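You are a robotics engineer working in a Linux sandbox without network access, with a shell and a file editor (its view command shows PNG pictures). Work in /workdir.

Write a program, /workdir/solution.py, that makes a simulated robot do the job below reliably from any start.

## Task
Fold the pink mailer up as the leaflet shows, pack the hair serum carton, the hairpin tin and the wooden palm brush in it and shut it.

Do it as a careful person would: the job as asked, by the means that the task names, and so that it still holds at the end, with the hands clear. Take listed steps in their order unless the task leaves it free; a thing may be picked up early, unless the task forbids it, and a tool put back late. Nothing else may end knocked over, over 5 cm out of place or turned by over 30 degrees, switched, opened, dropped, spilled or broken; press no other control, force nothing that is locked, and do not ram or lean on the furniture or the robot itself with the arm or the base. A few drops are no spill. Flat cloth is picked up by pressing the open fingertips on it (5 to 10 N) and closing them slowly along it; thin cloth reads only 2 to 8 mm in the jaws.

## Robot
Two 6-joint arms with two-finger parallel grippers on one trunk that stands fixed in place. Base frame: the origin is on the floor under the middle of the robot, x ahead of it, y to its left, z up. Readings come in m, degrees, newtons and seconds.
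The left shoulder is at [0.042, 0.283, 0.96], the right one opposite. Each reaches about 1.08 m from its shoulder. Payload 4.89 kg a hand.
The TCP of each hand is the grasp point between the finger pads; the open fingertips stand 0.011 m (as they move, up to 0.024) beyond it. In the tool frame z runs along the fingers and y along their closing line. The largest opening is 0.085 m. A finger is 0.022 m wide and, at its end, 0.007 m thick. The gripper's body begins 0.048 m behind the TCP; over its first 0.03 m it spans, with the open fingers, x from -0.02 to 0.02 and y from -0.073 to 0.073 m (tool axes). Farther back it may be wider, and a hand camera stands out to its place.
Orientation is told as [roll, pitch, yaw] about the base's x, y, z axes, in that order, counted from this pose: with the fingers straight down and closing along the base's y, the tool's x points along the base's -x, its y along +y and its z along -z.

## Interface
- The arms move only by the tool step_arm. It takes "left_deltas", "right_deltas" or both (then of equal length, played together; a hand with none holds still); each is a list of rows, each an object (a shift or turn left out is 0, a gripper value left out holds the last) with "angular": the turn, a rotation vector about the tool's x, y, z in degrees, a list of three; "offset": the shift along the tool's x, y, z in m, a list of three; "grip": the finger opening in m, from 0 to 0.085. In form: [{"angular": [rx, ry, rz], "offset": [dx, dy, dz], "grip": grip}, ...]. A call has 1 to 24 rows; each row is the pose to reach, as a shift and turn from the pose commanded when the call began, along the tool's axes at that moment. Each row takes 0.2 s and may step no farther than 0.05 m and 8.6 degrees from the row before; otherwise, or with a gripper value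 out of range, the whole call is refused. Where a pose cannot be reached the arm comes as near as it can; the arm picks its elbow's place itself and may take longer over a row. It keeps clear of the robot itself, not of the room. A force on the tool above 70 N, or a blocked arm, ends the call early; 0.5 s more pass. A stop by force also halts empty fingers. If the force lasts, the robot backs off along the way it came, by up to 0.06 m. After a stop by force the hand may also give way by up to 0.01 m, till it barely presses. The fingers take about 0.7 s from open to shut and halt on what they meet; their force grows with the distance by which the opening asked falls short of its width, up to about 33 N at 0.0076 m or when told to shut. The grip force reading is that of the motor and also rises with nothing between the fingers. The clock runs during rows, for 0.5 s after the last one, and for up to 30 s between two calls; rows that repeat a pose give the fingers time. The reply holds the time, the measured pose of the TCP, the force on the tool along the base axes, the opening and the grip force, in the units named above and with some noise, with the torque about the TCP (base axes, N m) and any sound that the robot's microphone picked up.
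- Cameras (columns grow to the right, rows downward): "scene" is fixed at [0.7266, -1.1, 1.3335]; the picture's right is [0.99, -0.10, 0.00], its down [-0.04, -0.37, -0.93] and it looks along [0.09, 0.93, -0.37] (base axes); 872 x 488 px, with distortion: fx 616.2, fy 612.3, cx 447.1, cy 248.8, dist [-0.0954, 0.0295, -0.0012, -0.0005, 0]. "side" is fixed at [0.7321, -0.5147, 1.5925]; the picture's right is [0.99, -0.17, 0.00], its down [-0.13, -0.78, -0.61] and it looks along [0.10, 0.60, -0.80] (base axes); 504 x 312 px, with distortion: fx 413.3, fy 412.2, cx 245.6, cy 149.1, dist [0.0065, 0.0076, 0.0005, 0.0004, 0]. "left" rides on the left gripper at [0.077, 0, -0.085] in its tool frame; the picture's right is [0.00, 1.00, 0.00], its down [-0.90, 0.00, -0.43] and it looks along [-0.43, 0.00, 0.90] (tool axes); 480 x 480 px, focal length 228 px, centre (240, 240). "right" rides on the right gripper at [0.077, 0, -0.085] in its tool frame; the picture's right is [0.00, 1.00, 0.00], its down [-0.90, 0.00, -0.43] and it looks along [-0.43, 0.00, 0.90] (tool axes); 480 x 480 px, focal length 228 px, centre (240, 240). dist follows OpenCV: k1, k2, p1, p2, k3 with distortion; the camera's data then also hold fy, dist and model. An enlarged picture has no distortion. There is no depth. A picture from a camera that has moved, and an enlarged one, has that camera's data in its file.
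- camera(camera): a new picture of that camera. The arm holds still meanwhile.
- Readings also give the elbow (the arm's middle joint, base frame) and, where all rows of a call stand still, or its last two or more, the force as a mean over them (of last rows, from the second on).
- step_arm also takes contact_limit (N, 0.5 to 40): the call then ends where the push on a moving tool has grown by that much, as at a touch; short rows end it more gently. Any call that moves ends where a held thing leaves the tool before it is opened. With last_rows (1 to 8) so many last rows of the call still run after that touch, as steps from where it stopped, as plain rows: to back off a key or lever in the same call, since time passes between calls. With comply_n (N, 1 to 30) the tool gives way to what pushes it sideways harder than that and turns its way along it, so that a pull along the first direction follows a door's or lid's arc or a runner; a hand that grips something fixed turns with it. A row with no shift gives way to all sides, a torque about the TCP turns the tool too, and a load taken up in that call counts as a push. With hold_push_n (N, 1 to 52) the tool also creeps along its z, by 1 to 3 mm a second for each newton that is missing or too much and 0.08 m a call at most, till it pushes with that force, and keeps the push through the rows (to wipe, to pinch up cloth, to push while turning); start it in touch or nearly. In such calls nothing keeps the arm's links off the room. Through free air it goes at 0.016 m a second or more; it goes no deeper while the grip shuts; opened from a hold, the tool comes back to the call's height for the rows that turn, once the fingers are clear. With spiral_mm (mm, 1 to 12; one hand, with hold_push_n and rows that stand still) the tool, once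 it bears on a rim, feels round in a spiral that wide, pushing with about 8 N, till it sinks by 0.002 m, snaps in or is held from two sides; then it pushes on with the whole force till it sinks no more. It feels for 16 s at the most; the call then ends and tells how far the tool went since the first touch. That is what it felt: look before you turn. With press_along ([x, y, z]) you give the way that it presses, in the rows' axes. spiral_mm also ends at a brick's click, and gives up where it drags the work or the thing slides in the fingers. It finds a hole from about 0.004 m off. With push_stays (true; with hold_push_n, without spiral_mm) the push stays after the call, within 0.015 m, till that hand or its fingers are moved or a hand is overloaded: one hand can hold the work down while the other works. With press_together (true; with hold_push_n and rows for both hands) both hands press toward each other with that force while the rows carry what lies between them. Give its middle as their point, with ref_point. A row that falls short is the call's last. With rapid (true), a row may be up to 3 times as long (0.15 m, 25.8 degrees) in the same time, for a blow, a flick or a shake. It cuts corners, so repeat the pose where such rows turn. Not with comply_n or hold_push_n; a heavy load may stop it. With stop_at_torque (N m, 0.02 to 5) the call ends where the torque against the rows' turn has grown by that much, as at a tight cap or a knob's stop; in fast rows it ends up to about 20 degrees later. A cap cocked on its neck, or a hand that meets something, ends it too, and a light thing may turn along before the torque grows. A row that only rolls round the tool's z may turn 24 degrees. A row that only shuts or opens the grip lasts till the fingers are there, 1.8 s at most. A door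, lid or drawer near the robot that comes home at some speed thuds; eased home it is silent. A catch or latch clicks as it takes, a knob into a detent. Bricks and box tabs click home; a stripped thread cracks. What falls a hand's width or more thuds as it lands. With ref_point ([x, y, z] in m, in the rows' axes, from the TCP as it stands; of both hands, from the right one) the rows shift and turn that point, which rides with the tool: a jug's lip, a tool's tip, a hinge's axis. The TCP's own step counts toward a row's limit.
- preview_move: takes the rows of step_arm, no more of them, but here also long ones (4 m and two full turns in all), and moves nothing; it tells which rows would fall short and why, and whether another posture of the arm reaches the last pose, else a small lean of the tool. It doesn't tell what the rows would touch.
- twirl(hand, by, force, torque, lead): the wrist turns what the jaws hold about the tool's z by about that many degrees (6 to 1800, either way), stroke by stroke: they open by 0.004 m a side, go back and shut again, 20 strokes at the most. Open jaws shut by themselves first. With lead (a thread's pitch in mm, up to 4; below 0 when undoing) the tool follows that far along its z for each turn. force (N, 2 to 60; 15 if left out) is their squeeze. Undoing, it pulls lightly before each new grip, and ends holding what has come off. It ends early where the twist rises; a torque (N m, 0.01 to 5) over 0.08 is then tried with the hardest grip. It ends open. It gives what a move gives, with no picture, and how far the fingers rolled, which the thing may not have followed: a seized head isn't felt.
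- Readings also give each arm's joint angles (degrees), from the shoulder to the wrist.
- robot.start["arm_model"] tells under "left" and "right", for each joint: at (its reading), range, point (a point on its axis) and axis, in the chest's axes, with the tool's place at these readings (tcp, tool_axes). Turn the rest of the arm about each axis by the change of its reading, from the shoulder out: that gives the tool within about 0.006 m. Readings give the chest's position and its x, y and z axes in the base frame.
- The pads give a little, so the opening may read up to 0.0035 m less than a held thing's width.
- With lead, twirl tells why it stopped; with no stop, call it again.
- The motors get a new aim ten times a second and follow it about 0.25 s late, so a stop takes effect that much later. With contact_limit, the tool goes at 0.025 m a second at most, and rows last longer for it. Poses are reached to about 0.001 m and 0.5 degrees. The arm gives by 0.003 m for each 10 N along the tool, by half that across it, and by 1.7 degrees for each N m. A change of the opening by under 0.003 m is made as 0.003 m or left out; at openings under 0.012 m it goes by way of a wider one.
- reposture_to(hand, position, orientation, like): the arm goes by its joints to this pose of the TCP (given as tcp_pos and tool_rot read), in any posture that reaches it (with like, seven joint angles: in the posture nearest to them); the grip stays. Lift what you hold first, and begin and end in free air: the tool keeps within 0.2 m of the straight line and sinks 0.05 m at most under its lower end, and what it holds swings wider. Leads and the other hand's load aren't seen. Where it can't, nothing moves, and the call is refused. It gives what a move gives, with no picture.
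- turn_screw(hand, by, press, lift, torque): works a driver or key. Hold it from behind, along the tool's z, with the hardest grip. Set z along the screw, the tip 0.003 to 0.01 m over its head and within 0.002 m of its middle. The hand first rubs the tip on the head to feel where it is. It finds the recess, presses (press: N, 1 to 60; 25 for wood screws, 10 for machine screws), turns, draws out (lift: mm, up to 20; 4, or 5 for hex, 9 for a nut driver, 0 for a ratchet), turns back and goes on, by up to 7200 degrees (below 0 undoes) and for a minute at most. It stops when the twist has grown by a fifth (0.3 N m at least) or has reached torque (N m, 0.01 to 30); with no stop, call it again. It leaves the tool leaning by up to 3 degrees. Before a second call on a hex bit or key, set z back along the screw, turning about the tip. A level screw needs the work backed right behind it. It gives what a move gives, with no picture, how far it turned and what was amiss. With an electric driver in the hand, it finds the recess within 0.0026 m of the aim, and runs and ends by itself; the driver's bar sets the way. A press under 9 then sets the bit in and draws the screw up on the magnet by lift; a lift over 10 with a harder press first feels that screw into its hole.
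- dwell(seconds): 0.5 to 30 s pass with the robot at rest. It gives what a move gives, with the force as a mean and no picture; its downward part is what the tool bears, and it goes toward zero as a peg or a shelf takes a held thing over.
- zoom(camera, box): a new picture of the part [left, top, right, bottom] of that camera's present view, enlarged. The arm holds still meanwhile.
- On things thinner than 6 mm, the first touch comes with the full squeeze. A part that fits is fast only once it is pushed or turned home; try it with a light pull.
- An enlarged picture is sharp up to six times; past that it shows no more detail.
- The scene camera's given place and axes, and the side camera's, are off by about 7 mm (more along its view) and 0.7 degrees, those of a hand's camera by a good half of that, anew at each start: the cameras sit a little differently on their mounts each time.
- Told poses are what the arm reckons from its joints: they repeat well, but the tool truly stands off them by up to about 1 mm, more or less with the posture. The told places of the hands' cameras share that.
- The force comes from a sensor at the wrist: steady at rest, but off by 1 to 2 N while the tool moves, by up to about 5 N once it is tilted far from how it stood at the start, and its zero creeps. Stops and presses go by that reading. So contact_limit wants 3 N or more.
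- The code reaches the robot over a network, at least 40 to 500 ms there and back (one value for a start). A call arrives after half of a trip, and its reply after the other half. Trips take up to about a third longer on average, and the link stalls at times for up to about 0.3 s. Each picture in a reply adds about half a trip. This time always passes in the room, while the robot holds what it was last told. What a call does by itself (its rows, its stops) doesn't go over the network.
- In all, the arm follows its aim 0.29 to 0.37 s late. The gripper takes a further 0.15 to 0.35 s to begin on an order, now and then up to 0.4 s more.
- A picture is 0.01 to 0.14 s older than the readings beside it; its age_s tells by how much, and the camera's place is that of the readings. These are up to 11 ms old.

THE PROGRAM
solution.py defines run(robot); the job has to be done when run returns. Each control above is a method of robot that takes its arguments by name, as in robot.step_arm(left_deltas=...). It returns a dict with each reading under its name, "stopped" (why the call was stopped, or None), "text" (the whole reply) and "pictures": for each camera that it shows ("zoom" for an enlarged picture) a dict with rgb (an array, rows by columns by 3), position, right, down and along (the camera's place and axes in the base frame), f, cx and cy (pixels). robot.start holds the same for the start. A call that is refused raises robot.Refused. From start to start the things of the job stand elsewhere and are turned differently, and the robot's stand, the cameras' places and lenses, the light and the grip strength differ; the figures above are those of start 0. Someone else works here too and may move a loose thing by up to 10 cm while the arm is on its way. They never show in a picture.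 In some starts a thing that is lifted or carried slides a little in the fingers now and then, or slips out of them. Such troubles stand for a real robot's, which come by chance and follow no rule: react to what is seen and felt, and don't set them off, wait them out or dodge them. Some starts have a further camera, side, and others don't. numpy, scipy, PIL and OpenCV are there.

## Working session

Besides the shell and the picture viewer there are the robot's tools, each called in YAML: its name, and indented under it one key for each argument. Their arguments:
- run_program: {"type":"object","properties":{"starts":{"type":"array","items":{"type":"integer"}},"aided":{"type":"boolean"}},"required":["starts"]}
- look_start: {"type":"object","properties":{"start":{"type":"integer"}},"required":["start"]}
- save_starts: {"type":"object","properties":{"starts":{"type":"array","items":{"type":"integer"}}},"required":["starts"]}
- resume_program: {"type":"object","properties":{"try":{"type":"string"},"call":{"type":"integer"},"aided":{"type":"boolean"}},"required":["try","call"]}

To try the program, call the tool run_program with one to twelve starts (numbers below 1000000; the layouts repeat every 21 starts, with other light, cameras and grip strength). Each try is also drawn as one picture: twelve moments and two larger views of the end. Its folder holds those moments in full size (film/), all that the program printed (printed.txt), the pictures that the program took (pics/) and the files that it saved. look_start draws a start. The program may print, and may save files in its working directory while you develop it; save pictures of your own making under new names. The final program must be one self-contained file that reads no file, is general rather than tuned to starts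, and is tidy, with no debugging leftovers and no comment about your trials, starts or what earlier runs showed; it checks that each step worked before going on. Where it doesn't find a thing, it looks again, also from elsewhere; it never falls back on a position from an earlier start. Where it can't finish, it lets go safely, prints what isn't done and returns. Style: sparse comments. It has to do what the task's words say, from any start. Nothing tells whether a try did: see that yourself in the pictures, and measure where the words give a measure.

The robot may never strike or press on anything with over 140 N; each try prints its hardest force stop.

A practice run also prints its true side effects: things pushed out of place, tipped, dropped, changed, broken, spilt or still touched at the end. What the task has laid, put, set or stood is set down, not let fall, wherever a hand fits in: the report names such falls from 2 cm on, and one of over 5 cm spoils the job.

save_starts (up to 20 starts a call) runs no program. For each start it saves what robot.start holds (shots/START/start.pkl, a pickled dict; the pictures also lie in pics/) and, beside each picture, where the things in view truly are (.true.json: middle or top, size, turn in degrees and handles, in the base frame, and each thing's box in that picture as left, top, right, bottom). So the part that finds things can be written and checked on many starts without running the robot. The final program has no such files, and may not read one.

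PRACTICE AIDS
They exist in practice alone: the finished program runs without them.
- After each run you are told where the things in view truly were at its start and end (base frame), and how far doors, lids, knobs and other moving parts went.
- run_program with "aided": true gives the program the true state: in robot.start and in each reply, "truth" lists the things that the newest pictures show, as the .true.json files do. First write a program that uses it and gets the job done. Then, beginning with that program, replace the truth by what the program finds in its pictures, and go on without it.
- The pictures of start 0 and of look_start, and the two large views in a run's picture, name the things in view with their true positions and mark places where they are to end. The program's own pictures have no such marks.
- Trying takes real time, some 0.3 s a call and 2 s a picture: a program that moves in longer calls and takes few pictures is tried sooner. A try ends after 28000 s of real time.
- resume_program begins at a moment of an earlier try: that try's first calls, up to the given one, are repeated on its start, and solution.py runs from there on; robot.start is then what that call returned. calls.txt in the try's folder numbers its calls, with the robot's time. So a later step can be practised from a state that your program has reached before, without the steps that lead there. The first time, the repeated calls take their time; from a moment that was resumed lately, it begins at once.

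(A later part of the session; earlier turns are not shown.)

```bash
cd /workdir && cat src/d_job.py
```

```text
# ---- The job.

PARKED = {'left': (np.array([0.5, 0.42, 1.02]), DOWN, None), 'right': (np.array([0.5, -0.3, 1.02]), DOWN, None)}
# (lean, heading, roll) of a hand that looks
LOOKOUTS = {'left': [(28, -105, 90), (25, -30, 30), (8, -60, 60)],
            'right': [(35, 100, -80), (38, 45, -45), (48, 70, -60)]}
ROLLED = {'left': [(25, -80, 0), (20, -25, 25), (10, -40, 110)],
          'right': [(35, 85, 0), (35, 45, -45), (35, 50, -115)]}
GRAZING = [(35, 100, -80), (68, 95, -90), (62, 55, -70)]
WIDE, CLOSE = [70, 10, 410, 350], [120, 80, 360, 320]
RAKED, ACROSS = rot(Y, -32) @ DOWN, rot(Z, 90) @ DOWN
LID_HINGE, LID = np.array([0.0515, 0, 0.071]), 0.0995
BOARD = TABLE + 0.008


def heading(angle):
    """The lid's direction, or the tuck's, at this many degrees from upright toward the front wall."""
    return np.array([-sind(angle), 0, cosd(angle)])


def sideways(s, angle, tilt):
    """Fingers pointing in from side s, closing across a flap that stands at angle."""
    z = -s * Y * cosd(tilt) - heading(angle) * sind(tilt)
    x = heading(angle) * cosd(tilt) - s * Y * sind(tilt)
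    return np.column_stack([x, np.cross(z, x), z])


def leaning(angle, lean=58):
    """Fingers pointing in and down from the right, their tips in line along heading(angle)."""
    z = Y * sind(lean) - Z * cosd(lean)
    return tool(z, heading(angle) - Y * (heading(angle) @ z) / z[1])


class Job:
    def __init__(self, robot):
        self.robot, self.arms = robot, Arms(robot)
        self.move = self.arms.move
        self.errors = {hand: np.zeros(6) for hand in SIDE}
        self.tints = {hand: np.zeros(2) for hand in SIDE}
        self.box, self.seen, self.loose = None, FLAT, set()
        self.holds = {hand: None for hand in SIDE}
        self.latched, self.packed, self.taken = set(), [], None
        self.tries = 0

    @property
    def frame(self):
        return Frame(self.box['x'], self.box['y'], self.box['yaw'])

    # Looking.

    def picture(self, hand, window=WIDE):
        self.arms.settle(hand)
        picture = self.robot.zoom(camera=hand, box=window)['pictures']['zoom']
        return View(picture, hand, self.errors[hand], self.tints[hand])

    def view(self, hand, target, lookout, distance, window=WIDE):
        self.move(hand, looking(target, *lookout, distance), hold=1)
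        return self.picture(hand, window)

    def park(self, hand):
        p, R, _ = self.arms.aim[hand]
        if np.linalg.norm(p - PARKED[hand][0]) > 0.01:
            self.move(hand, (np.array([p[0], p[1], max(p[2], 0.95)]), R, None), PARKED[hand])

    def survey(self):
        """Finds the flat blank, and uses it to learn how each hand's camera sits and tints."""
        middle = np.array([0.81, 0.18, TABLE]) + [(0, 0, 0), (0, 0.1, 0), (0, -0.1, 0)][self.tries % 3]
        self.park('right')
        views = [self.view('left', middle, lookout, 0.4) for lookout in ROLLED['left'][:2]]
        box = search(views, {**FLAT, 'x': middle[0] - 0.05, 'y': middle[1], 'yaw': 0.0}, (), range(-180, 180, 20))
        if overlap(views, 'mailer', mailer_shape(box)) < 20000:
            raise Setback('the mailer is not in view')
        F = Frame(box['x'], box['y'], wrap(box['yaw']))
        views.append(self.view('left', F.point([0.04, 0, 0]), ROLLED['left'][2], 0.34))
        views.append(self.view('left', F.point([0.05, 0.14, 0]), (15, 0, -50), 0.19))
        self.park('left')
        views += [self.view('right', F.point([0.04, 0, 0]), lookout, 0.4) for lookout in ROLLED['right']]
        views.append(self.view('right', F.point([0, -0.14, 0]), (15, 50, 20), 0.19))
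        self.box = self.calibrate(views, {**box, 'yaw': F.yaw})

    def calibrate(self, views, box):
        tints = {}
        for hand in SIDE:
            own = [view for view in views if view.camera == hand]
            card = [(view.cover(mailer_shape(box)) > 0) & (view.light > 70) for view in own]
            colours = np.concatenate([np.column_stack([v.red[k], v.blue[k]]) for v, k in zip(own, card)])
            tints[hand] = np.median(colours, axis=0) - (0.31, 0.02)
            for view in own:
                view.balance(tints[hand])
        errors = dict(self.errors)
        box = fit(views, box, {'x': 0.02, 'y': 0.02, 'yaw': 5}, errors)
        if min(agreement([view], box)[0] for view in views) < 0.6:
            raise Setback('the pictures of the blank do not agree')
        self.errors, self.tints = errors, tints
        return box

    def expect(self, creases, loose=True):
        self.box.update(creases)
        self.loose = self.loose | set(creases) if loose else self.loose - set(creases)

    def look(self, hand, lookouts=None):
        """Measures where the mailer lies and how its loose creases stand."""
        if not self.holds[OTHER[hand]]:
            self.park(OTHER[hand])
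        corners = np.concatenate(mailer_shape(self.box))
        middle = (corners.min(0) + corners.max(0)) / 2
        middle = (middle + self.frame.point([0, 0, 0.04])) / 2
        distance = 0.3 if len(self.latched) == 2 else 0.36
        loose = sorted(self.loose)
        views = [self.view(hand, middle, lookout, distance) for lookout in lookouts or LOOKOUTS[hand][:2]]
        box = refind(views, self.box, loose)
        if agreement(views, box)[0] < 0.84:
            lagging = [{**box, **{k: self.box[k] + lag * (self.seen[k] - self.box[k]) for k in loose}} for lag in (0.4, 0.8, 1)]
            box = max(box, *(refind(views, guess, loose) for guess in lagging), key=lambda b: agreement(views, b)[0])
        if agreement(views, box)[0] < 0.6:
            views += [self.view(hand, middle, LOOKOUTS[hand][i], distance + 0.06) for i in (2, 0)]
            box = max(refind(views, box, loose), search(views, self.box, loose, range(-45, 46, 15)),
                      key=lambda b: agreement(views, b)[0])
            if agreement(views, box)[0] < 0.5:
                raise Setback('the mailer does not look as it should')
        self.box, self.seen = box, dict(box)

    def confirm(self, hand):
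        """A last glance, from where the hand stands, that the mailer has not been moved."""
        if agreement([self.picture(hand)], self.box, 0.006)[1] > 0.25:
            raise Setback('the mailer has been moved')

    def check(self, crease, low, high):
        if not low <= self.box[crease] <= high:
            raise Setback(f'the {crease} fold stands at {self.box[crease]:.0f} degrees')

    # Holding and carrying the mailer.

    def grasp(self, hand, what, over, shut, above=0.075):
        self.move(hand, shifted(over, above * Z), hold=1)
        self.confirm(hand)
        self.holds[hand] = what
        if self.move(hand, over, step=0.005, contact_limit=12):
            raise Setback(f'the {hand} hand landed on the mailer')
        self.move(hand, shut, hold=4)
        if not 0.001 < self.arms.width(hand) < 0.014:
            raise Setback(f'the {hand} hand missed the {what}')

    def hold_front(self, hand, lean=25):
        if self.holds[hand] != 'front wall':
            s, F = SIDE[hand], self.frame
            R = rot(X, -lean * s) @ rot(Z, 90 * s) @ DOWN
            shut = F.tips([-0.0515, 0.05 * s, 0.04], R)
            self.grasp(hand, 'front wall', opened(F.tips([-0.0515 - 0.055 * cosd(self.box['front']), 0.05 * s, 0.04], R), 0.05), shut)
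            self.expect({'front': 90})

    def hold_side(self, hand, height=0.04):
        if self.holds[hand] != 'side':
            s, F = SIDE[hand], self.frame
            shut = F.tips([0.012, 0.095 * s, height], RAKED)
            self.move(hand, F.tips([-0.04, 0.17 * s, 0.17], RAKED, 0.05))
            self.grasp(hand, 'side', opened(shut, 0.05), shut)

    def let_go(self, hand):
        if self.holds[hand] in GOODS:
            self.put_back()
        elif self.holds[hand]:
            self.move(hand, (self.arms.pose(hand)[0], self.arms.aim[hand][1], None))
            self.move(hand, opened(self.arms.aim[hand], 0.045), hold=3)
            self.move(hand, shifted(self.arms.aim[hand], 0.1 * Z), step=0.02)
            self.holds[hand] = None

    def is_at(self, x, y, yaw, room=0.008):
        return np.hypot(self.box['x'] - x, self.box['y'] - y) < room and abs(wrap(self.box['yaw'] - yaw)) < 4

    def carry(self, hand, *stations):
        """Slides the held mailer through the stations (x, y, yaw)."""
        F = self.frame
        p, R = F.axes.T @ (self.arms.pose(hand)[0] - F.origin), F.axes.T @ self.arms.aim[hand][1]
        poses = [(G.point(p), G.axes @ R, None) for G in (Frame(*station) for station in stations)]
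        try:
            self.move(hand, *(shifted(pose, 0.001 * Z) for pose in poses), poses[-1], step=0.015, turn=5, hold=1, laden=True)
        finally:
            at, turned, _ = self.arms.pose(hand)
            M = turned @ R.T
            yaw = np.degrees(np.arctan2(M[1, 0], M[0, 0]))
            x, y, _ = at - rot(Z, yaw) @ p
            self.box.update(x=x, y=y, yaw=yaw)

    def swing(self, goal, lean):
        """Turns the blank by its front wall, well away from the goods."""
        self.hold_front('left', lean)
        turns = np.linspace(self.box['yaw'], goal[2], 4)
        self.carry('left', *((x, 0.28, yaw) for x, yaw in zip((0.7, 0.7, 0.69), turns[:3])), goal)

    def bring(self, hand, goal, look=True):
        """Leaves the tray at goal, held by its side in this hand alone."""
        if not self.holds[hand] and not self.holds[OTHER[hand]]:
            self.park(OTHER[hand])
        self.hold_side(hand)
        self.let_go(OTHER[hand])
        if not self.is_at(*goal):
            self.park(OTHER[hand])
            self.carry(hand, goal)
        if look:
            self.look(OTHER[hand])
        if not self.is_at(*goal, 0.015):
            raise Setback('the mailer slipped')

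    # Folding the tray.

    def lift_edge(self, hand, F, edge, out, R, level, force, radius, until):
        """Starts a flap up by friction on its cut edge, then takes it again with the fingertips well below that edge."""
        def at(angle, gap, height):
            return F.pushing(edge + out * (gap - radius * (1 - cosd(angle))) + height * Z, -out, R)

        way, clear = -F.axes @ out, at(0, 0.007, 0.012)
        for more in (0, 3, 6):
            self.move(hand, clear, at(0, 0.007, level), at(0, 0.003, level), step=0.01, hold=2)
            rest = self.arms.force(hand)
            if not self.arms.press(hand, way, rest, 3, 0.011):
                break
            self.arms.press(hand, way, rest, force + more, 0.014)
            gap = (at(0, 0, level)[0] - self.arms.aim[hand][0]) @ way
            self.move(hand, *(at(t, gap * np.interp(t, [20, 55], [1, 0]), level + 0.92 * radius * sind(t))
                              for t in range(4, 49, 4)), hold=3)
            risen = (rest - self.arms.force(hand)) @ way > 2
            self.move(hand, at(0, 0.007, 0.046), step=0.01)
            if risen:
                break
        self.move(hand, clear, *(at(t, 0, max(radius * sind(t) - 0.014, 0.003)) for t in range(10, until + 1, 5)), step=0.01)

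    def feel(self, hand, pose):
        """How far the surface under the fingertips lies above where pose expects it."""
        self.move(hand, shifted(pose, 0.008 * Z), hold=1)
        self.arms.settle(hand)
        self.move(hand, shifted(pose, -0.0025 * Z), step=0.004, hold=2)
        height = self.arms.pose(hand)[0][2] - pose[0][2]
        if height > 0.0025:
            raise Setback('something is under the fingers')
        return height

    def fold_front(self):
        if 82 < self.box['front'] < 105:
            return
        F, flat = self.frame, self.box['front'] < 2
        upright = rot(Y, 0.5) @ DOWN

        def holder(s, z):
            return F.pushing(np.array([0.028, 0.02 * s, z]), -Z, rot(X, 45 * s) @ rot(Y, 12) @ DOWN)

        def wall(angle):
            along, normal = np.array([-cosd(angle), 0, sind(angle)]), np.array([sind(angle), 0, cosd(angle)])
            R = rot(X, -s * np.interp(angle, [90, 155], [0, 25])) @ rot(Y, np.interp(angle, [90, 110], [-2, -15])) @ DOWN
            return F.pushing([-0.0515, 0.04 * s, 0.0015] + 0.05 * along - 0.0015 * normal, normal, R)

        hand = min(SIDE, key=lambda h: max(stretch(h, F.tips([-0.08, 0.04 * SIDE[h], 0], upright)),
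                                           stretch(OTHER[h], holder(SIDE[h], 0))))
        s, other = SIDE[hand], OTHER[hand]
        self.park(hand)
        self.move(other, holder(s, 0.16), holder(s, 0.03), hold=1)
        self.move(hand, F.tips([-0.15, 0.1 * s, 0.14], upright), F.tips([-0.135, 0.04 * s, 0.05], upright), hold=1)
        self.confirm(other)
        self.move(other, holder(s, 0.008))
        self.move(other, holder(s, -0.018), step=0.003, hold=2)
        self.confirm(hand)
        self.expect({'front': 90, 'left front ear': -28, 'right front ear': -28})
        level = 0.0
        if flat:
            top = F.tips([-0.095, 0.04 * s, CARD], upright)
            level = self.feel(hand, top) - 0.0002
            self.move(hand, shifted(top, 0.009 * Z))
        self.lift_edge(hand, F, np.array([-0.12, 0.04 * s, 0]), -X, upright, level, 17, 0.069, 80)
        self.move(hand, *map(wall, range(90, 161, 5)), step=0.01, hold=2)
        self.arms.dwell(8 + 6 * self.tries)
        self.move(hand, *map(wall, range(160, 79, -10)), shifted(wall(75), F.axes @ [-0.03, 0.03 * s, 0.08]))
        self.park(hand)
        self.move(other, holder(s, 0.12), step=0.02)
        self.look('left')
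        self.check('front', 78, 108)

    def fold_back(self):
        """The blank is turned so that the back wall's end overhangs the table, where a finger gets under it."""
        if 78 < self.box['back'] < 105:
            return
        goal = (0.675, 0.28, -90)
        if not self.is_at(*goal):
            self.swing(goal, 0)
            self.let_go('left')
            self.look('left')
            if not self.is_at(*goal):
                raise Setback('the mailer slipped')
        F = self.frame

        def holder(z, lean):
            return F.tips([-0.03, 0, z], rot(Y, -lean) @ DOWN, 0.05, (0.011, 0, 0))

        def wall(angle):
            along, normal = np.array([cosd(angle), 0, sind(angle)]), np.array([-sind(angle), 0, cosd(angle)])
            keys = [0, 45, 90, 135]
            z = unit(lerp(angle, keys, [(-0.15, 1, 0), (-0.32, 1, 0.1), (-0.35, 1, -0.15), (-0.45, 0.5, -1)]))
            x = lerp(angle, keys, [(0, 0, -1), (0.7, 0, -0.7), (1, 0, 0), (1, 0, 0)])
            r, v = lerp(angle, keys, [(0.056, -0.074), (0.056, -0.074), (0.05, -0.074), (0.045, -0.06)])
            return F.pushing([0.0515, v, 0.0015] + r * along - 0.0015 * normal, normal, tool(z, np.cross(z, x)))

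        self.move('left', F.tips([-0.01, 0, 0.14], DOWN, 0.05), hold=1)
        self.confirm('left')
        self.move('left', holder(0.008, 0), holder(0.008, 20))
        self.move('left', holder(-0.011, 20), step=0.003, hold=2)
        self.move('right', (np.array([0.5, -0.1, 0.92]), rot(Y, -45) @ DOWN, 0.0))
        self.move('right', *(shifted(wall(0), by) for by in ([-0.09, 0, 0.06], [-0.08, 0, -0.02], [0, 0, -0.02], 0)), step=0.03)
< truncated lines 310-412 >
...ver its slot while the palm bears on the wall's top."""
        self.arms.heard, rest, start = '', self.arms.force(hand), self.arms.aim[hand]
        for opening in (0.0093, 0.0085, 0.01, 0.009, 0.0097):
            self.move(hand, opened(start, None), step=0.004)
            for width in (0.0, opening):
                self.move(hand, opened(start, width), hold=3)
            for force in (20, 30, 40, 48):
                self.arms.press(hand, -Z, rest, force, 0.02)
                if 'click' in self.arms.heard:
                    self.move(hand, (self.arms.pose(hand)[0] - 0.002 * Z, start[1], 0.0), hold=3)
                    return
        raise Setback(f'the {hand} tab did not click')

    # Packing.

    def find(self, name):
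        for x, y, lookout, distance in ((0.81, -0.17, (0, 0, 90), 0.32), (0.81, -0.17, (25, 0, 0), 0.34),
                                        (0.78, 0.0, (20, 90, 0), 0.34), (0.8, -0.33, (15, 0, 0), 0.34)):
            item, share = spot_good(self.view('right', np.array([x, y, TABLE]), lookout, distance), name, BOARD)
            if share > 0.35:
                return item
        raise Setback(f'the {name} is not in view')

    def has_good(self):
        return abs(self.arms.width('right') - GOODS[self.holds['right']].width + 0.001) < 0.0035

    def pick(self, name):
        good, item = GOODS[name], self.find(name)
        opening = good.width + 0.026

        def over(z, opening=opening):
            F = Frame(item['x'], item['y'], wrap(item['yaw'] + 30, 180) - 30)
            return F.tips([0, 0, z - TABLE], ACROSS, opening)

        def sight(foot):
            seen, share = spot_good(self.picture('right', CLOSE), name, foot)
            if share < 0.3:
                raise Setback(f'the {name} has been moved')
            off = np.hypot(seen['x'] - item['x'], seen['y'] - item['y'])
            return seen, off < 0.009 and abs(wrap(seen['yaw'] - item['yaw'], 180)) < 14

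        for _ in range(4):
            self.move('right', over(BOARD + 0.07), hold=1)
            item, same = sight(BOARD)
            if same:
                break
        self.move('right', over(BOARD + 0.025), hold=1)
        self.move('right', over(TABLE - 0.003), step=0.003, contact_limit=4)
        foot = self.arms.pose('right')[0][2] - reach(opening)
        if foot > BOARD + 0.004:
            raise Setback(f'a finger landed on something beside the {name}')
        self.taken = over(foot + good.hold, good.width)
        self.move('right', opened(self.taken, opening), step=0.004, hold=1)
        if not sight(foot)[1]:
            raise Setback(f'the {name} has been moved')
        self.move('right', opened(self.taken, good.width - 0.006), hold=4)
        self.holds['right'] = name
        self.move('right', shifted(self.arms.aim['right'], 0.028 * Z), step=0.007, hold=1, laden=True)
        if not self.has_good():
            raise Setback(f'the {name} is not in the fingers')

    def put_back(self):
        """Whatever is still between the fingers is set down where it was taken."""
        width, (p, R, _), home = GOODS[self.holds['right']].width, self.arms.aim['right'], opened(self.taken, None)
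        if self.arms.width('right') > width - 0.0045:
            if np.linalg.norm((p - home[0])[:2]) > 0.01:
                self.move('right', (p + (home[0][2] + 0.09 - p[2]) * Z, R, None), shifted(home, 0.09 * Z), laden=True)
            self.move('right', shifted(home, 0.025 * Z), step=0.012, hold=1, laden=True)
            self.move('right', home, step=0.003, contact_limit=3, laden=True)
            self.move('right', opened(self.arms.aim['right'], self.arms.width('right') + 0.016), hold=4)
        self.holds['right'] = None

    def look_inside(self, name, level):
        """Where the good lies in the tray, as (u, v); None if it isn't there."""
        F = self.frame
        self.move('right', F.tips([0, 0, 0.11], ACROSS, 0.085), hold=2)
        item, share = spot_good(self.picture('right'), name, TABLE + level)
        u, v, _ = F.axes.T @ ([item['x'], item['y'], TABLE] - F.origin)
        if share > 0.2 and abs(u) < 0.045 and abs(v) < 0.1:
            return u, v

    def centre(self, name, u, v):
        """Takes a good that lies or leans toward a side wall, and sets it down near the middle."""
        F, width = self.frame, GOODS[name].width
        at = np.array([u, np.clip(v, -0.065, 0.065), 0])
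        self.move('right', F.tips(at + 0.11 * Z, ACROSS, width + 0.012), hold=3)
        self.move('right', F.tips(at + 0.024 * Z, ACROSS, width + 0.012), step=0.004, contact_limit=5)
        self.move('right', opened(self.arms.aim['right'], width - 0.006), hold=4)
        raised = shifted(self.arms.aim['right'], 0.004 * Z)
        self.move('right', raised, shifted(raised, F.axes @ [-u, -1.3 * v, 0]), step=0.005, hold=1)
        self.move('right', opened(self.arms.aim['right'], width + 0.008), hold=4)
        self.move('right', shifted(self.arms.aim['right'], 0.08 * Z), step=0.015)

    def pack(self, name):
        """The open hand fits in at the middle only, so the goods are stacked there."""
        good, goal = GOODS[name], (0.71, 0.12, 8)
        if not self.is_at(*goal, 0.03):
            self.bring('left', goal)
        if self.holds['left'] or self.holds['right']:
            self.let_go('left')
            self.let_go('right')
            self.look('right')
        F, level = self.frame, CARD + sum(GOODS[other].height for other in self.packed)

        def held(v, z):
            return opened(F.tips([0, v, z + good.hold], ACROSS, good.width), None)

        if not (self.tries and self.look_inside(name, level)):
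            self.pick(name)
            self.move('right', held(-0.19, 0.036), held(-0.17, 0.088), held(0, 0.088), step=0.02, hold=1, laden=True)
            self.confirm('right')
            lowest = max(level - 0.003, 0.022 - good.hold)
            self.move('right', held(0, lowest + 0.018), step=0.005, contact_limit=5, laden=True)
            self.move('right', held(0, lowest), step=0.002, contact_limit=3, laden=True)
            if self.arms.pose('right')[0][2] > held(0, lowest + 0.02)[0][2]:
                raise Setback(f'the {name} met something on its way in')
            self.move('right', opened(self.arms.aim['right'], good.width + 0.005), hold=4)
            self.holds['right'] = None
            self.move('right', held(0, 0.11), step=0.015)
        lies = self.look_inside(name, level)
        for _ in range(2):
            if lies and abs(lies[0]) < 0.014 and abs(lies[1]) > 0.02:
                self.centre(name, *lies)
                lies = self.look_inside(name, level)
        if not lies:
            raise Setback(f'the {name} is not seen in the mailer')
        self.packed.append(name)
        self.move('right', held(-0.1, 0.16))

    # Shutting.

    def bend_tuck(self, *shapes):
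        """Pinches the tuck and leads it through the shapes (lid, tuck), to let go at the last."""
        F, now = self.frame, (self.box['lid'], self.box['tuck'])

        def at(lid, tuck, v=0.06, opening=0.0):
            q = LID_HINGE + LID * heading(lid) + 0.034 * heading(lid + tuck) - v * Y
            return opened(F.tips(q, sideways(-1, lid + tuck, 35)), opening)

        self.move('right', F.tips([0.02, -0.19, 0.18], rot(X, 45) @ rot(Z, -90) @ DOWN, 0.05),
                  at(*now, 0.12, 0.05), at(*now, 0.06, 0.05))
        self.move('right', at(*now), hold=5)
        self.expect(dict(zip(('lid', 'tuck'), shapes[-1])))
        for shape in shapes:
            count = int(np.abs(np.subtract(shape, now)).max() / 5) + 2
            self.move('right', *(at(*between) for between in np.linspace(now, shape, count)[1:]), hold=3)
            now = shape
        self.move('right', at(*now, 0.06, 0.04), hold=3)
        self.move('right', at(*now, 0.19, 0.04))

    def fold_tuck(self):
        if self.box['tuck'] < 35:
            self.bring('left', (0.69, 0.11, -8))
            self.bend_tuck((self.box['lid'], 100), (self.box['lid'], 52))
            self.look('right')
            self.check('tuck', 35, 85)

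    def fold_wing(self, hand):
        s, name = SIDE[hand], hand + ' wing'
        if self.box[name] > 91:
            return
        goal = (0.69, 0.11, -8) if hand == 'right' else (0.7, 0.12, 8)
        if not (self.holds[OTHER[hand]] and self.is_at(*goal, 0.015)):
            self.bring(OTHER[hand], goal)
        F, lid = self.frame, self.box['lid']

        def at(out, ahead, opening=0.07):
            along = np.interp(out, [0, 0.046], [0.06, 0.05])
            q = LID_HINGE + along * heading(lid) + (ahead - opening / 2) * heading(lid + 90) + s * (0.087 + out) * Y
            return F.tips(q, sideways(s, lid, 28), opening, (0.011, 0, 0))

        aside = F.tips([0.02, 0.22 * s, 0.19], rot(X, -45 * s) @ rot(Z, 90 * s) @ DOWN, 0.07)
        self.move(hand, aside, at(0.1, -0.035), at(0.046, -0.035))
        self.expect({name: 95})
        sweep = (0.046, 0.0), (0.041, 0.018), (0.033, 0.03), (0.018, 0.042), (0, 0.045), (-0.018, 0.044), (-0.032, 0.04)
        self.move(hand, *(at(*spot) for spot in sweep), step=0.006, hold=1)
        self.move(hand, *(at(-0.032, w - 0.0015, w) for w in (0.04, 0.025, 0.014 - 0.002 * self.tries)), hold=4)
        self.arms.dwell(8 + 5 * self.tries)
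        self.move(hand, at(-0.032, 0.043), hold=3)
        self.move(hand, at(0.08, 0.043), step=0.015)
        self.move(hand, aside)
        self.look(hand)
        self.check(name, 90.5, 115)

    def pin(self):
        """A left fingertip bears on the left wall's top, just clear of the wing's way. Gives the unloaded force."""
        def holder(v, z):
            return self.frame.tips([0.01, v, z], rot(X, -65) @ DOWN, 0.025, (0, -0.0125, 0))

        self.move('left', holder(0.2, 0.16), holder(0.12, 0.1), hold=1)
        self.confirm('left')
        rest = self.arms.force('left')
        for v in (0.093, 0.09):
            self.move('left', holder(0.11, 0.087), holder(v, 0.085))
            self.move('left', holder(v, 0.062), step=0.003, hold=2)
            if (self.arms.force('left') - rest)[2] > 12:
                return rest
        raise Setback('the left finger missed the wall')

    def unpin(self):
        up = shifted(self.arms.aim['left'], 0.023 * Z)
        self.move('left', up, shifted(up, self.frame.axes @ [0, 0.085, 0.055]), step=0.01)

    def shut(self):
        """One finger pushes the lid, the other bends the tuck in till it has passed the front wall."""
        if self.box['lid'] > 15 and (self.box['lid'] < 60 or self.box['tuck'] < 66):
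            self.pin()
            self.bend_tuck((-35, self.box['tuck']), (-12, 52))
            self.unpin()
            self.look('right')
        if self.box['lid'] < 60:
            self.fold_wing('left')
            self.fold_tuck()
            self.fold_wing('right')
            self.bring('left', (0.73, 0.1, 0), look=False)
            self.let_go('left')
        F, lid = self.frame, self.box['lid']

        def push(angle):
            q = LID_HINGE + 0.065 * heading(angle) - 0.0015 * heading(angle + 90) - 0.06 * Y
            return F.pushing(q, heading(angle + 90), leaning(25))

        def wedge(angle, tuck, roll=None, gap=None):
            fold = LID_HINGE + LID * heading(angle)
            on_lid = fold - 0.035 * heading(angle) - 0.0015 * heading(angle + 90)
            on_tuck = fold + 0.035 * heading(angle + tuck) - 0.0015 * heading(angle + tuck + 90)
            roll = angle + tuck / 2 if roll is None else roll
            R = leaning(roll)
            opening = (np.linalg.norm(on_tuck - on_lid) if gap is None else gap) / abs(R[:, 1] @ heading(roll))
            return F.tips(on_lid - 0.06 * Y, R, opening, (0.011 * np.sign(R[:, 0] @ heading(roll + 90)), -opening / 2, 0))

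        rest, level = self.pin(), wedge(90, 90, 90, 0.07)
        self.move('right', F.tips([0.04, -0.2, 0.19], leaning(60, 45)))
        if lid < 60:
            self.move('right', shifted(push(lid - 25), F.axes @ [0, -0.1, 0.03]), push(lid - 25))
            self.expect({'lid': 10})
            self.move('right', *map(push, np.arange(lid - 20, 30, 6)),
                      *(wedge(30, 52, 25, gap) for gap in (0, 0.015, 0.03, 0.045, 0.063)), hold=2)
            if (self.arms.force('left') - rest)[2] < 8:
                raise Setback('the left finger slid off the wall')
            self.move('right', *(wedge(30 + k, 52 + k * 65 / 15) for k in range(16)), hold=3)
            self.move('right', *(wedge(a, 117) for a in range(47, 64, 2)), hold=1)
            self.move('right', *(wedge(63, 117, *k) for k in ((115, 0.045), (108, 0.05), (100, 0.06), (90, 0.07))), hold=2)
        else:
            self.move('right', shifted(level, 0.06 * Z))
        self.expect({'lid': 90, 'tuck': 90})
        self.move('right', *(wedge(a, 90, 90, 0.07) for a in range(66, 94, 3)), hold=2)
        self.arms.dwell(25)
        self.move('right', shifted(level, 0.02 * Z), shifted(level, [0, -0.08, 0.08]), step=0.01)
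        self.unpin()
        self.look('right', GRAZING)
        for crease, low in (('lid', 84), ('tuck', 66), ('left wing', 70), ('right wing', 70)):
            self.check(crease, low, 120)

    # Going through the steps.

    def withdraw(self):
        for clear in (self.let_go, self.park):
            clear('right')
            clear('left')

    def attempt(self, step, *args):
        for self.tries in range(5):
            try:
                if self.tries:
                    self.withdraw()
                    if self.box:
                        self.look('left')
                        self.park('left')
                return step(*args)
            except (Setback, self.robot.Refused) as setback:
                trouble = setback
                print('Setback:', trouble)
        raise GiveUp(trouble)

    def steps(self):
        return [('finding the mailer', self.survey), ('the front wall', self.fold_front), ('the back wall', self.fold_back),
                ('the right ears', self.fold_ears, 'right'), ('the left ears', self.fold_ears, 'left'),
                ('the right side', self.fold_side, 'right'), ('the left side', self.fold_side, 'left'),
                *((f'packing the {name}', self.pack, name) for name in GOODS),
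                ('the left wing', self.fold_wing, 'left'), ('the tuck', self.fold_tuck),
                ('the right wing', self.fold_wing, 'right'), ('shutting the lid', self.shut)]


def run(robot):
    job = Job(robot)
    steps = job.steps()
    try:
        while steps:
            job.attempt(*steps[0][1:])
            steps.pop(0)
        print('The mailer is folded, packed and shut.')
    except GiveUp as trouble:
        print(f'Gave up ({trouble}). Not done:', ', '.join(step[0] for step in steps))
    try:
        job.withdraw()
    except Setback as trouble:
        print('The hands may not be clear:', trouble)
```

```bash
cd /workdir && cat src/a_head.py src/c_arms.py
```

```text
"""Folds the pink mailer, packs the carton, the tin and the brush in it, and shuts it."""
import cv2
import numpy as np
from scipy.ndimage import map_coordinates
from scipy.spatial.transform import Rotation

X, Y, Z = np.eye(3)
DOWN = np.diag([-1.0, 1.0, -1.0])
SIDE = {'left': 1, 'right': -1}
OTHER = {'left': 'right', 'right': 'left'}
TABLE = 0.74
CARD = 0.003


class Setback(Exception):
    """A step went wrong in a way that may be worth another try."""


class GiveUp(Exception):
    pass


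def unit(v):
    return np.asarray(v, float) / np.linalg.norm(v)


def rot(axis, degrees):
    return cv2.Rodrigues(unit(axis) * np.radians(degrees))[0]


def sind(a):
    return np.sin(np.radians(a))


def cosd(a):
    return np.cos(np.radians(a))


def wrap(a, period=360):
    return (a + period / 2) % period - period / 2


def lerp(x, xs, values):
    return np.array([np.interp(x, xs, column) for column in np.array(values, float).T])


def tool(z, y):
    z = unit(z)
    y = unit(y - z * (y @ z))
    return np.column_stack([np.cross(y, z), y, z])


# ---- Moving. A pose is (position, orientation, opening); an opening of None keeps the last.

def reach(opening):
    """How far the fingertips stand beyond the TCP."""
    return 0.0237 + np.sqrt(0.057 ** 2 - (opening / 2 - 0.0065) ** 2) - np.sqrt(0.057 ** 2 - 0.0065 ** 2)


def shifted(pose, by):
    return pose[0] + by, pose[1], pose[2]


def opened(pose, opening):
    return pose[0], pose[1], opening


def looking(target, lean, heading, roll, distance):
    """The pose from which the hand's camera has the target in its view, clear of the fingers."""
    R = rot(Z, heading) @ rot(Y, -lean) @ rot(Z, roll) @ DOWN
    return target - R @ [0.077 - 0.2 * distance, 0, 0.98 * distance - 0.085], R, 0.085


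def stretch(hand, pose):
    """How far the wrist has to be from the arm's mount."""
    return np.linalg.norm(pose[0] - 0.24 * pose[1][:, 2] - [0.06, 0.42 * SIDE[hand], 0.96])


class Frame:
    """The mailer's own axes (u, v, up), from the middle of its base."""

    def __init__(self, x, y, yaw):
        self.origin, self.yaw, self.axes = np.array([x, y, TABLE]), yaw, rot(Z, yaw)

    def point(self, q):
        return self.origin + self.axes @ q

    def tips(self, q, R, opening=0.0, offset=(0, 0, 0)):
        """Puts the point at offset (tool axes, from the middle of the fingertips) on q."""
        R = self.axes @ R
        return self.point(q) - R @ (np.array(offset) + reach(opening) * Z), R, opening

    def pushing(self, q, normal, R):
        """Shut fingertips over q, their leading corner on the plane through q that they push along normal."""
        return self.tips(q - normal * (0.011 * abs(R[:, 0] @ normal) + 0.007 * abs(R[:, 1] @ normal)), R)


class Arms:
    def __init__(self, robot):
        self.robot, self.reply, self.heard = robot, robot.start, ''
        self.aim = {hand: self.pose(hand) for hand in SIDE}

    def pose(self, hand):
        R = Rotation.from_euler('xyz', self.reply[hand + '_tool_rot'], degrees=True).as_matrix() @ DOWN
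        return np.array(self.reply[hand + '_tcp_pos']), R, None

    def force(self, hand):
        return np.array(self.reply[hand + '_ft_force'])

    def width(self, hand):
        return self.reply[hand + '_grip_width']

    def settle(self, hand):
        """At rest in free air the hand is where it is aimed; stops and releases let the two drift apart."""
        if np.linalg.norm(self.pose(hand)[0] - self.aim[hand][0]) > 0.001:
            self.aim[hand] = self.pose(hand)

    def dwell(self, seconds):
        self.reply = self.robot.dwell(seconds=seconds)

    def move(self, hand, *poses, step=0.04, turn=8.0, hold=0, laden=False, **options):
        """Goes through the poses; True if a contact_limit ended the move."""
        rows, last = [], self.aim[hand]
        for p, R, opening in poses:
            spin = Rotation.from_matrix(last[1].T @ R).as_rotvec()
            count = int(max(np.linalg.norm(p - last[0]) / step, np.degrees(np.linalg.norm(spin)) / turn) - 1e-6) + 1
            rows += [(last[0] + k * (p - last[0]), last[1] @ cv2.Rodrigues(k * spin)[0], opening)
                     for k in np.arange(1, count + 1) / count]
            last = p, R
        rows += rows[-1:] * hold
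        restarts = 0
        while rows:
            p0, R0, _ = self.aim[hand]
            deltas = [{'offset': (R0.T @ (p - p0)).tolist(),
                       'angular': Rotation.from_matrix(R0.T @ R).as_rotvec(degrees=True).tolist(),
                       **({} if opening is None else {'grip': float(np.clip(opening, 0, 0.085))})}
                      for p, R, opening in rows[:24]]
            self.reply = self.robot.step_arm(**{hand + '_deltas': deltas}, **options)
            self.heard += ''.join(line for line in self.reply['text'].splitlines() if line.startswith('heard'))
            stop, short = self.reply['stopped'], 'out of reach' in self.reply['text']
            self.aim[hand] = self.pose(hand) if stop or short else rows[len(deltas) - 1]
            if short:
                raise Setback(f'the {hand} arm fell short')
            if not stop:
                rows = rows[24:]
            elif 'held thing left' in stop and not laden and restarts < 8:
                restarts += 1
                rows = rows[int(stop.split('row ')[1].split()[0]) - 1:]
                self.move(hand, rows[0], step=step, turn=turn)
            elif 'contact_limit' in options and 'held thing left' not in stop:
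                return True
            else:
                raise Setback(f'the {hand} arm stopped: {stop}')
        return False

    def press(self, hand, way, rest, force, limit):
        """Creeps along way, limit at most, till the push exceeds the reading rest by force; True if it does."""
        start, gone = self.aim[hand], 0.0
        while (missing := force - (rest - self.force(hand)) @ way) > 0 and gone < limit:
            gone += np.clip(missing / 2500, 0.002, 0.004)
            self.move(hand, shifted(start, gone * way), hold=2)
        return missing <= 0
```

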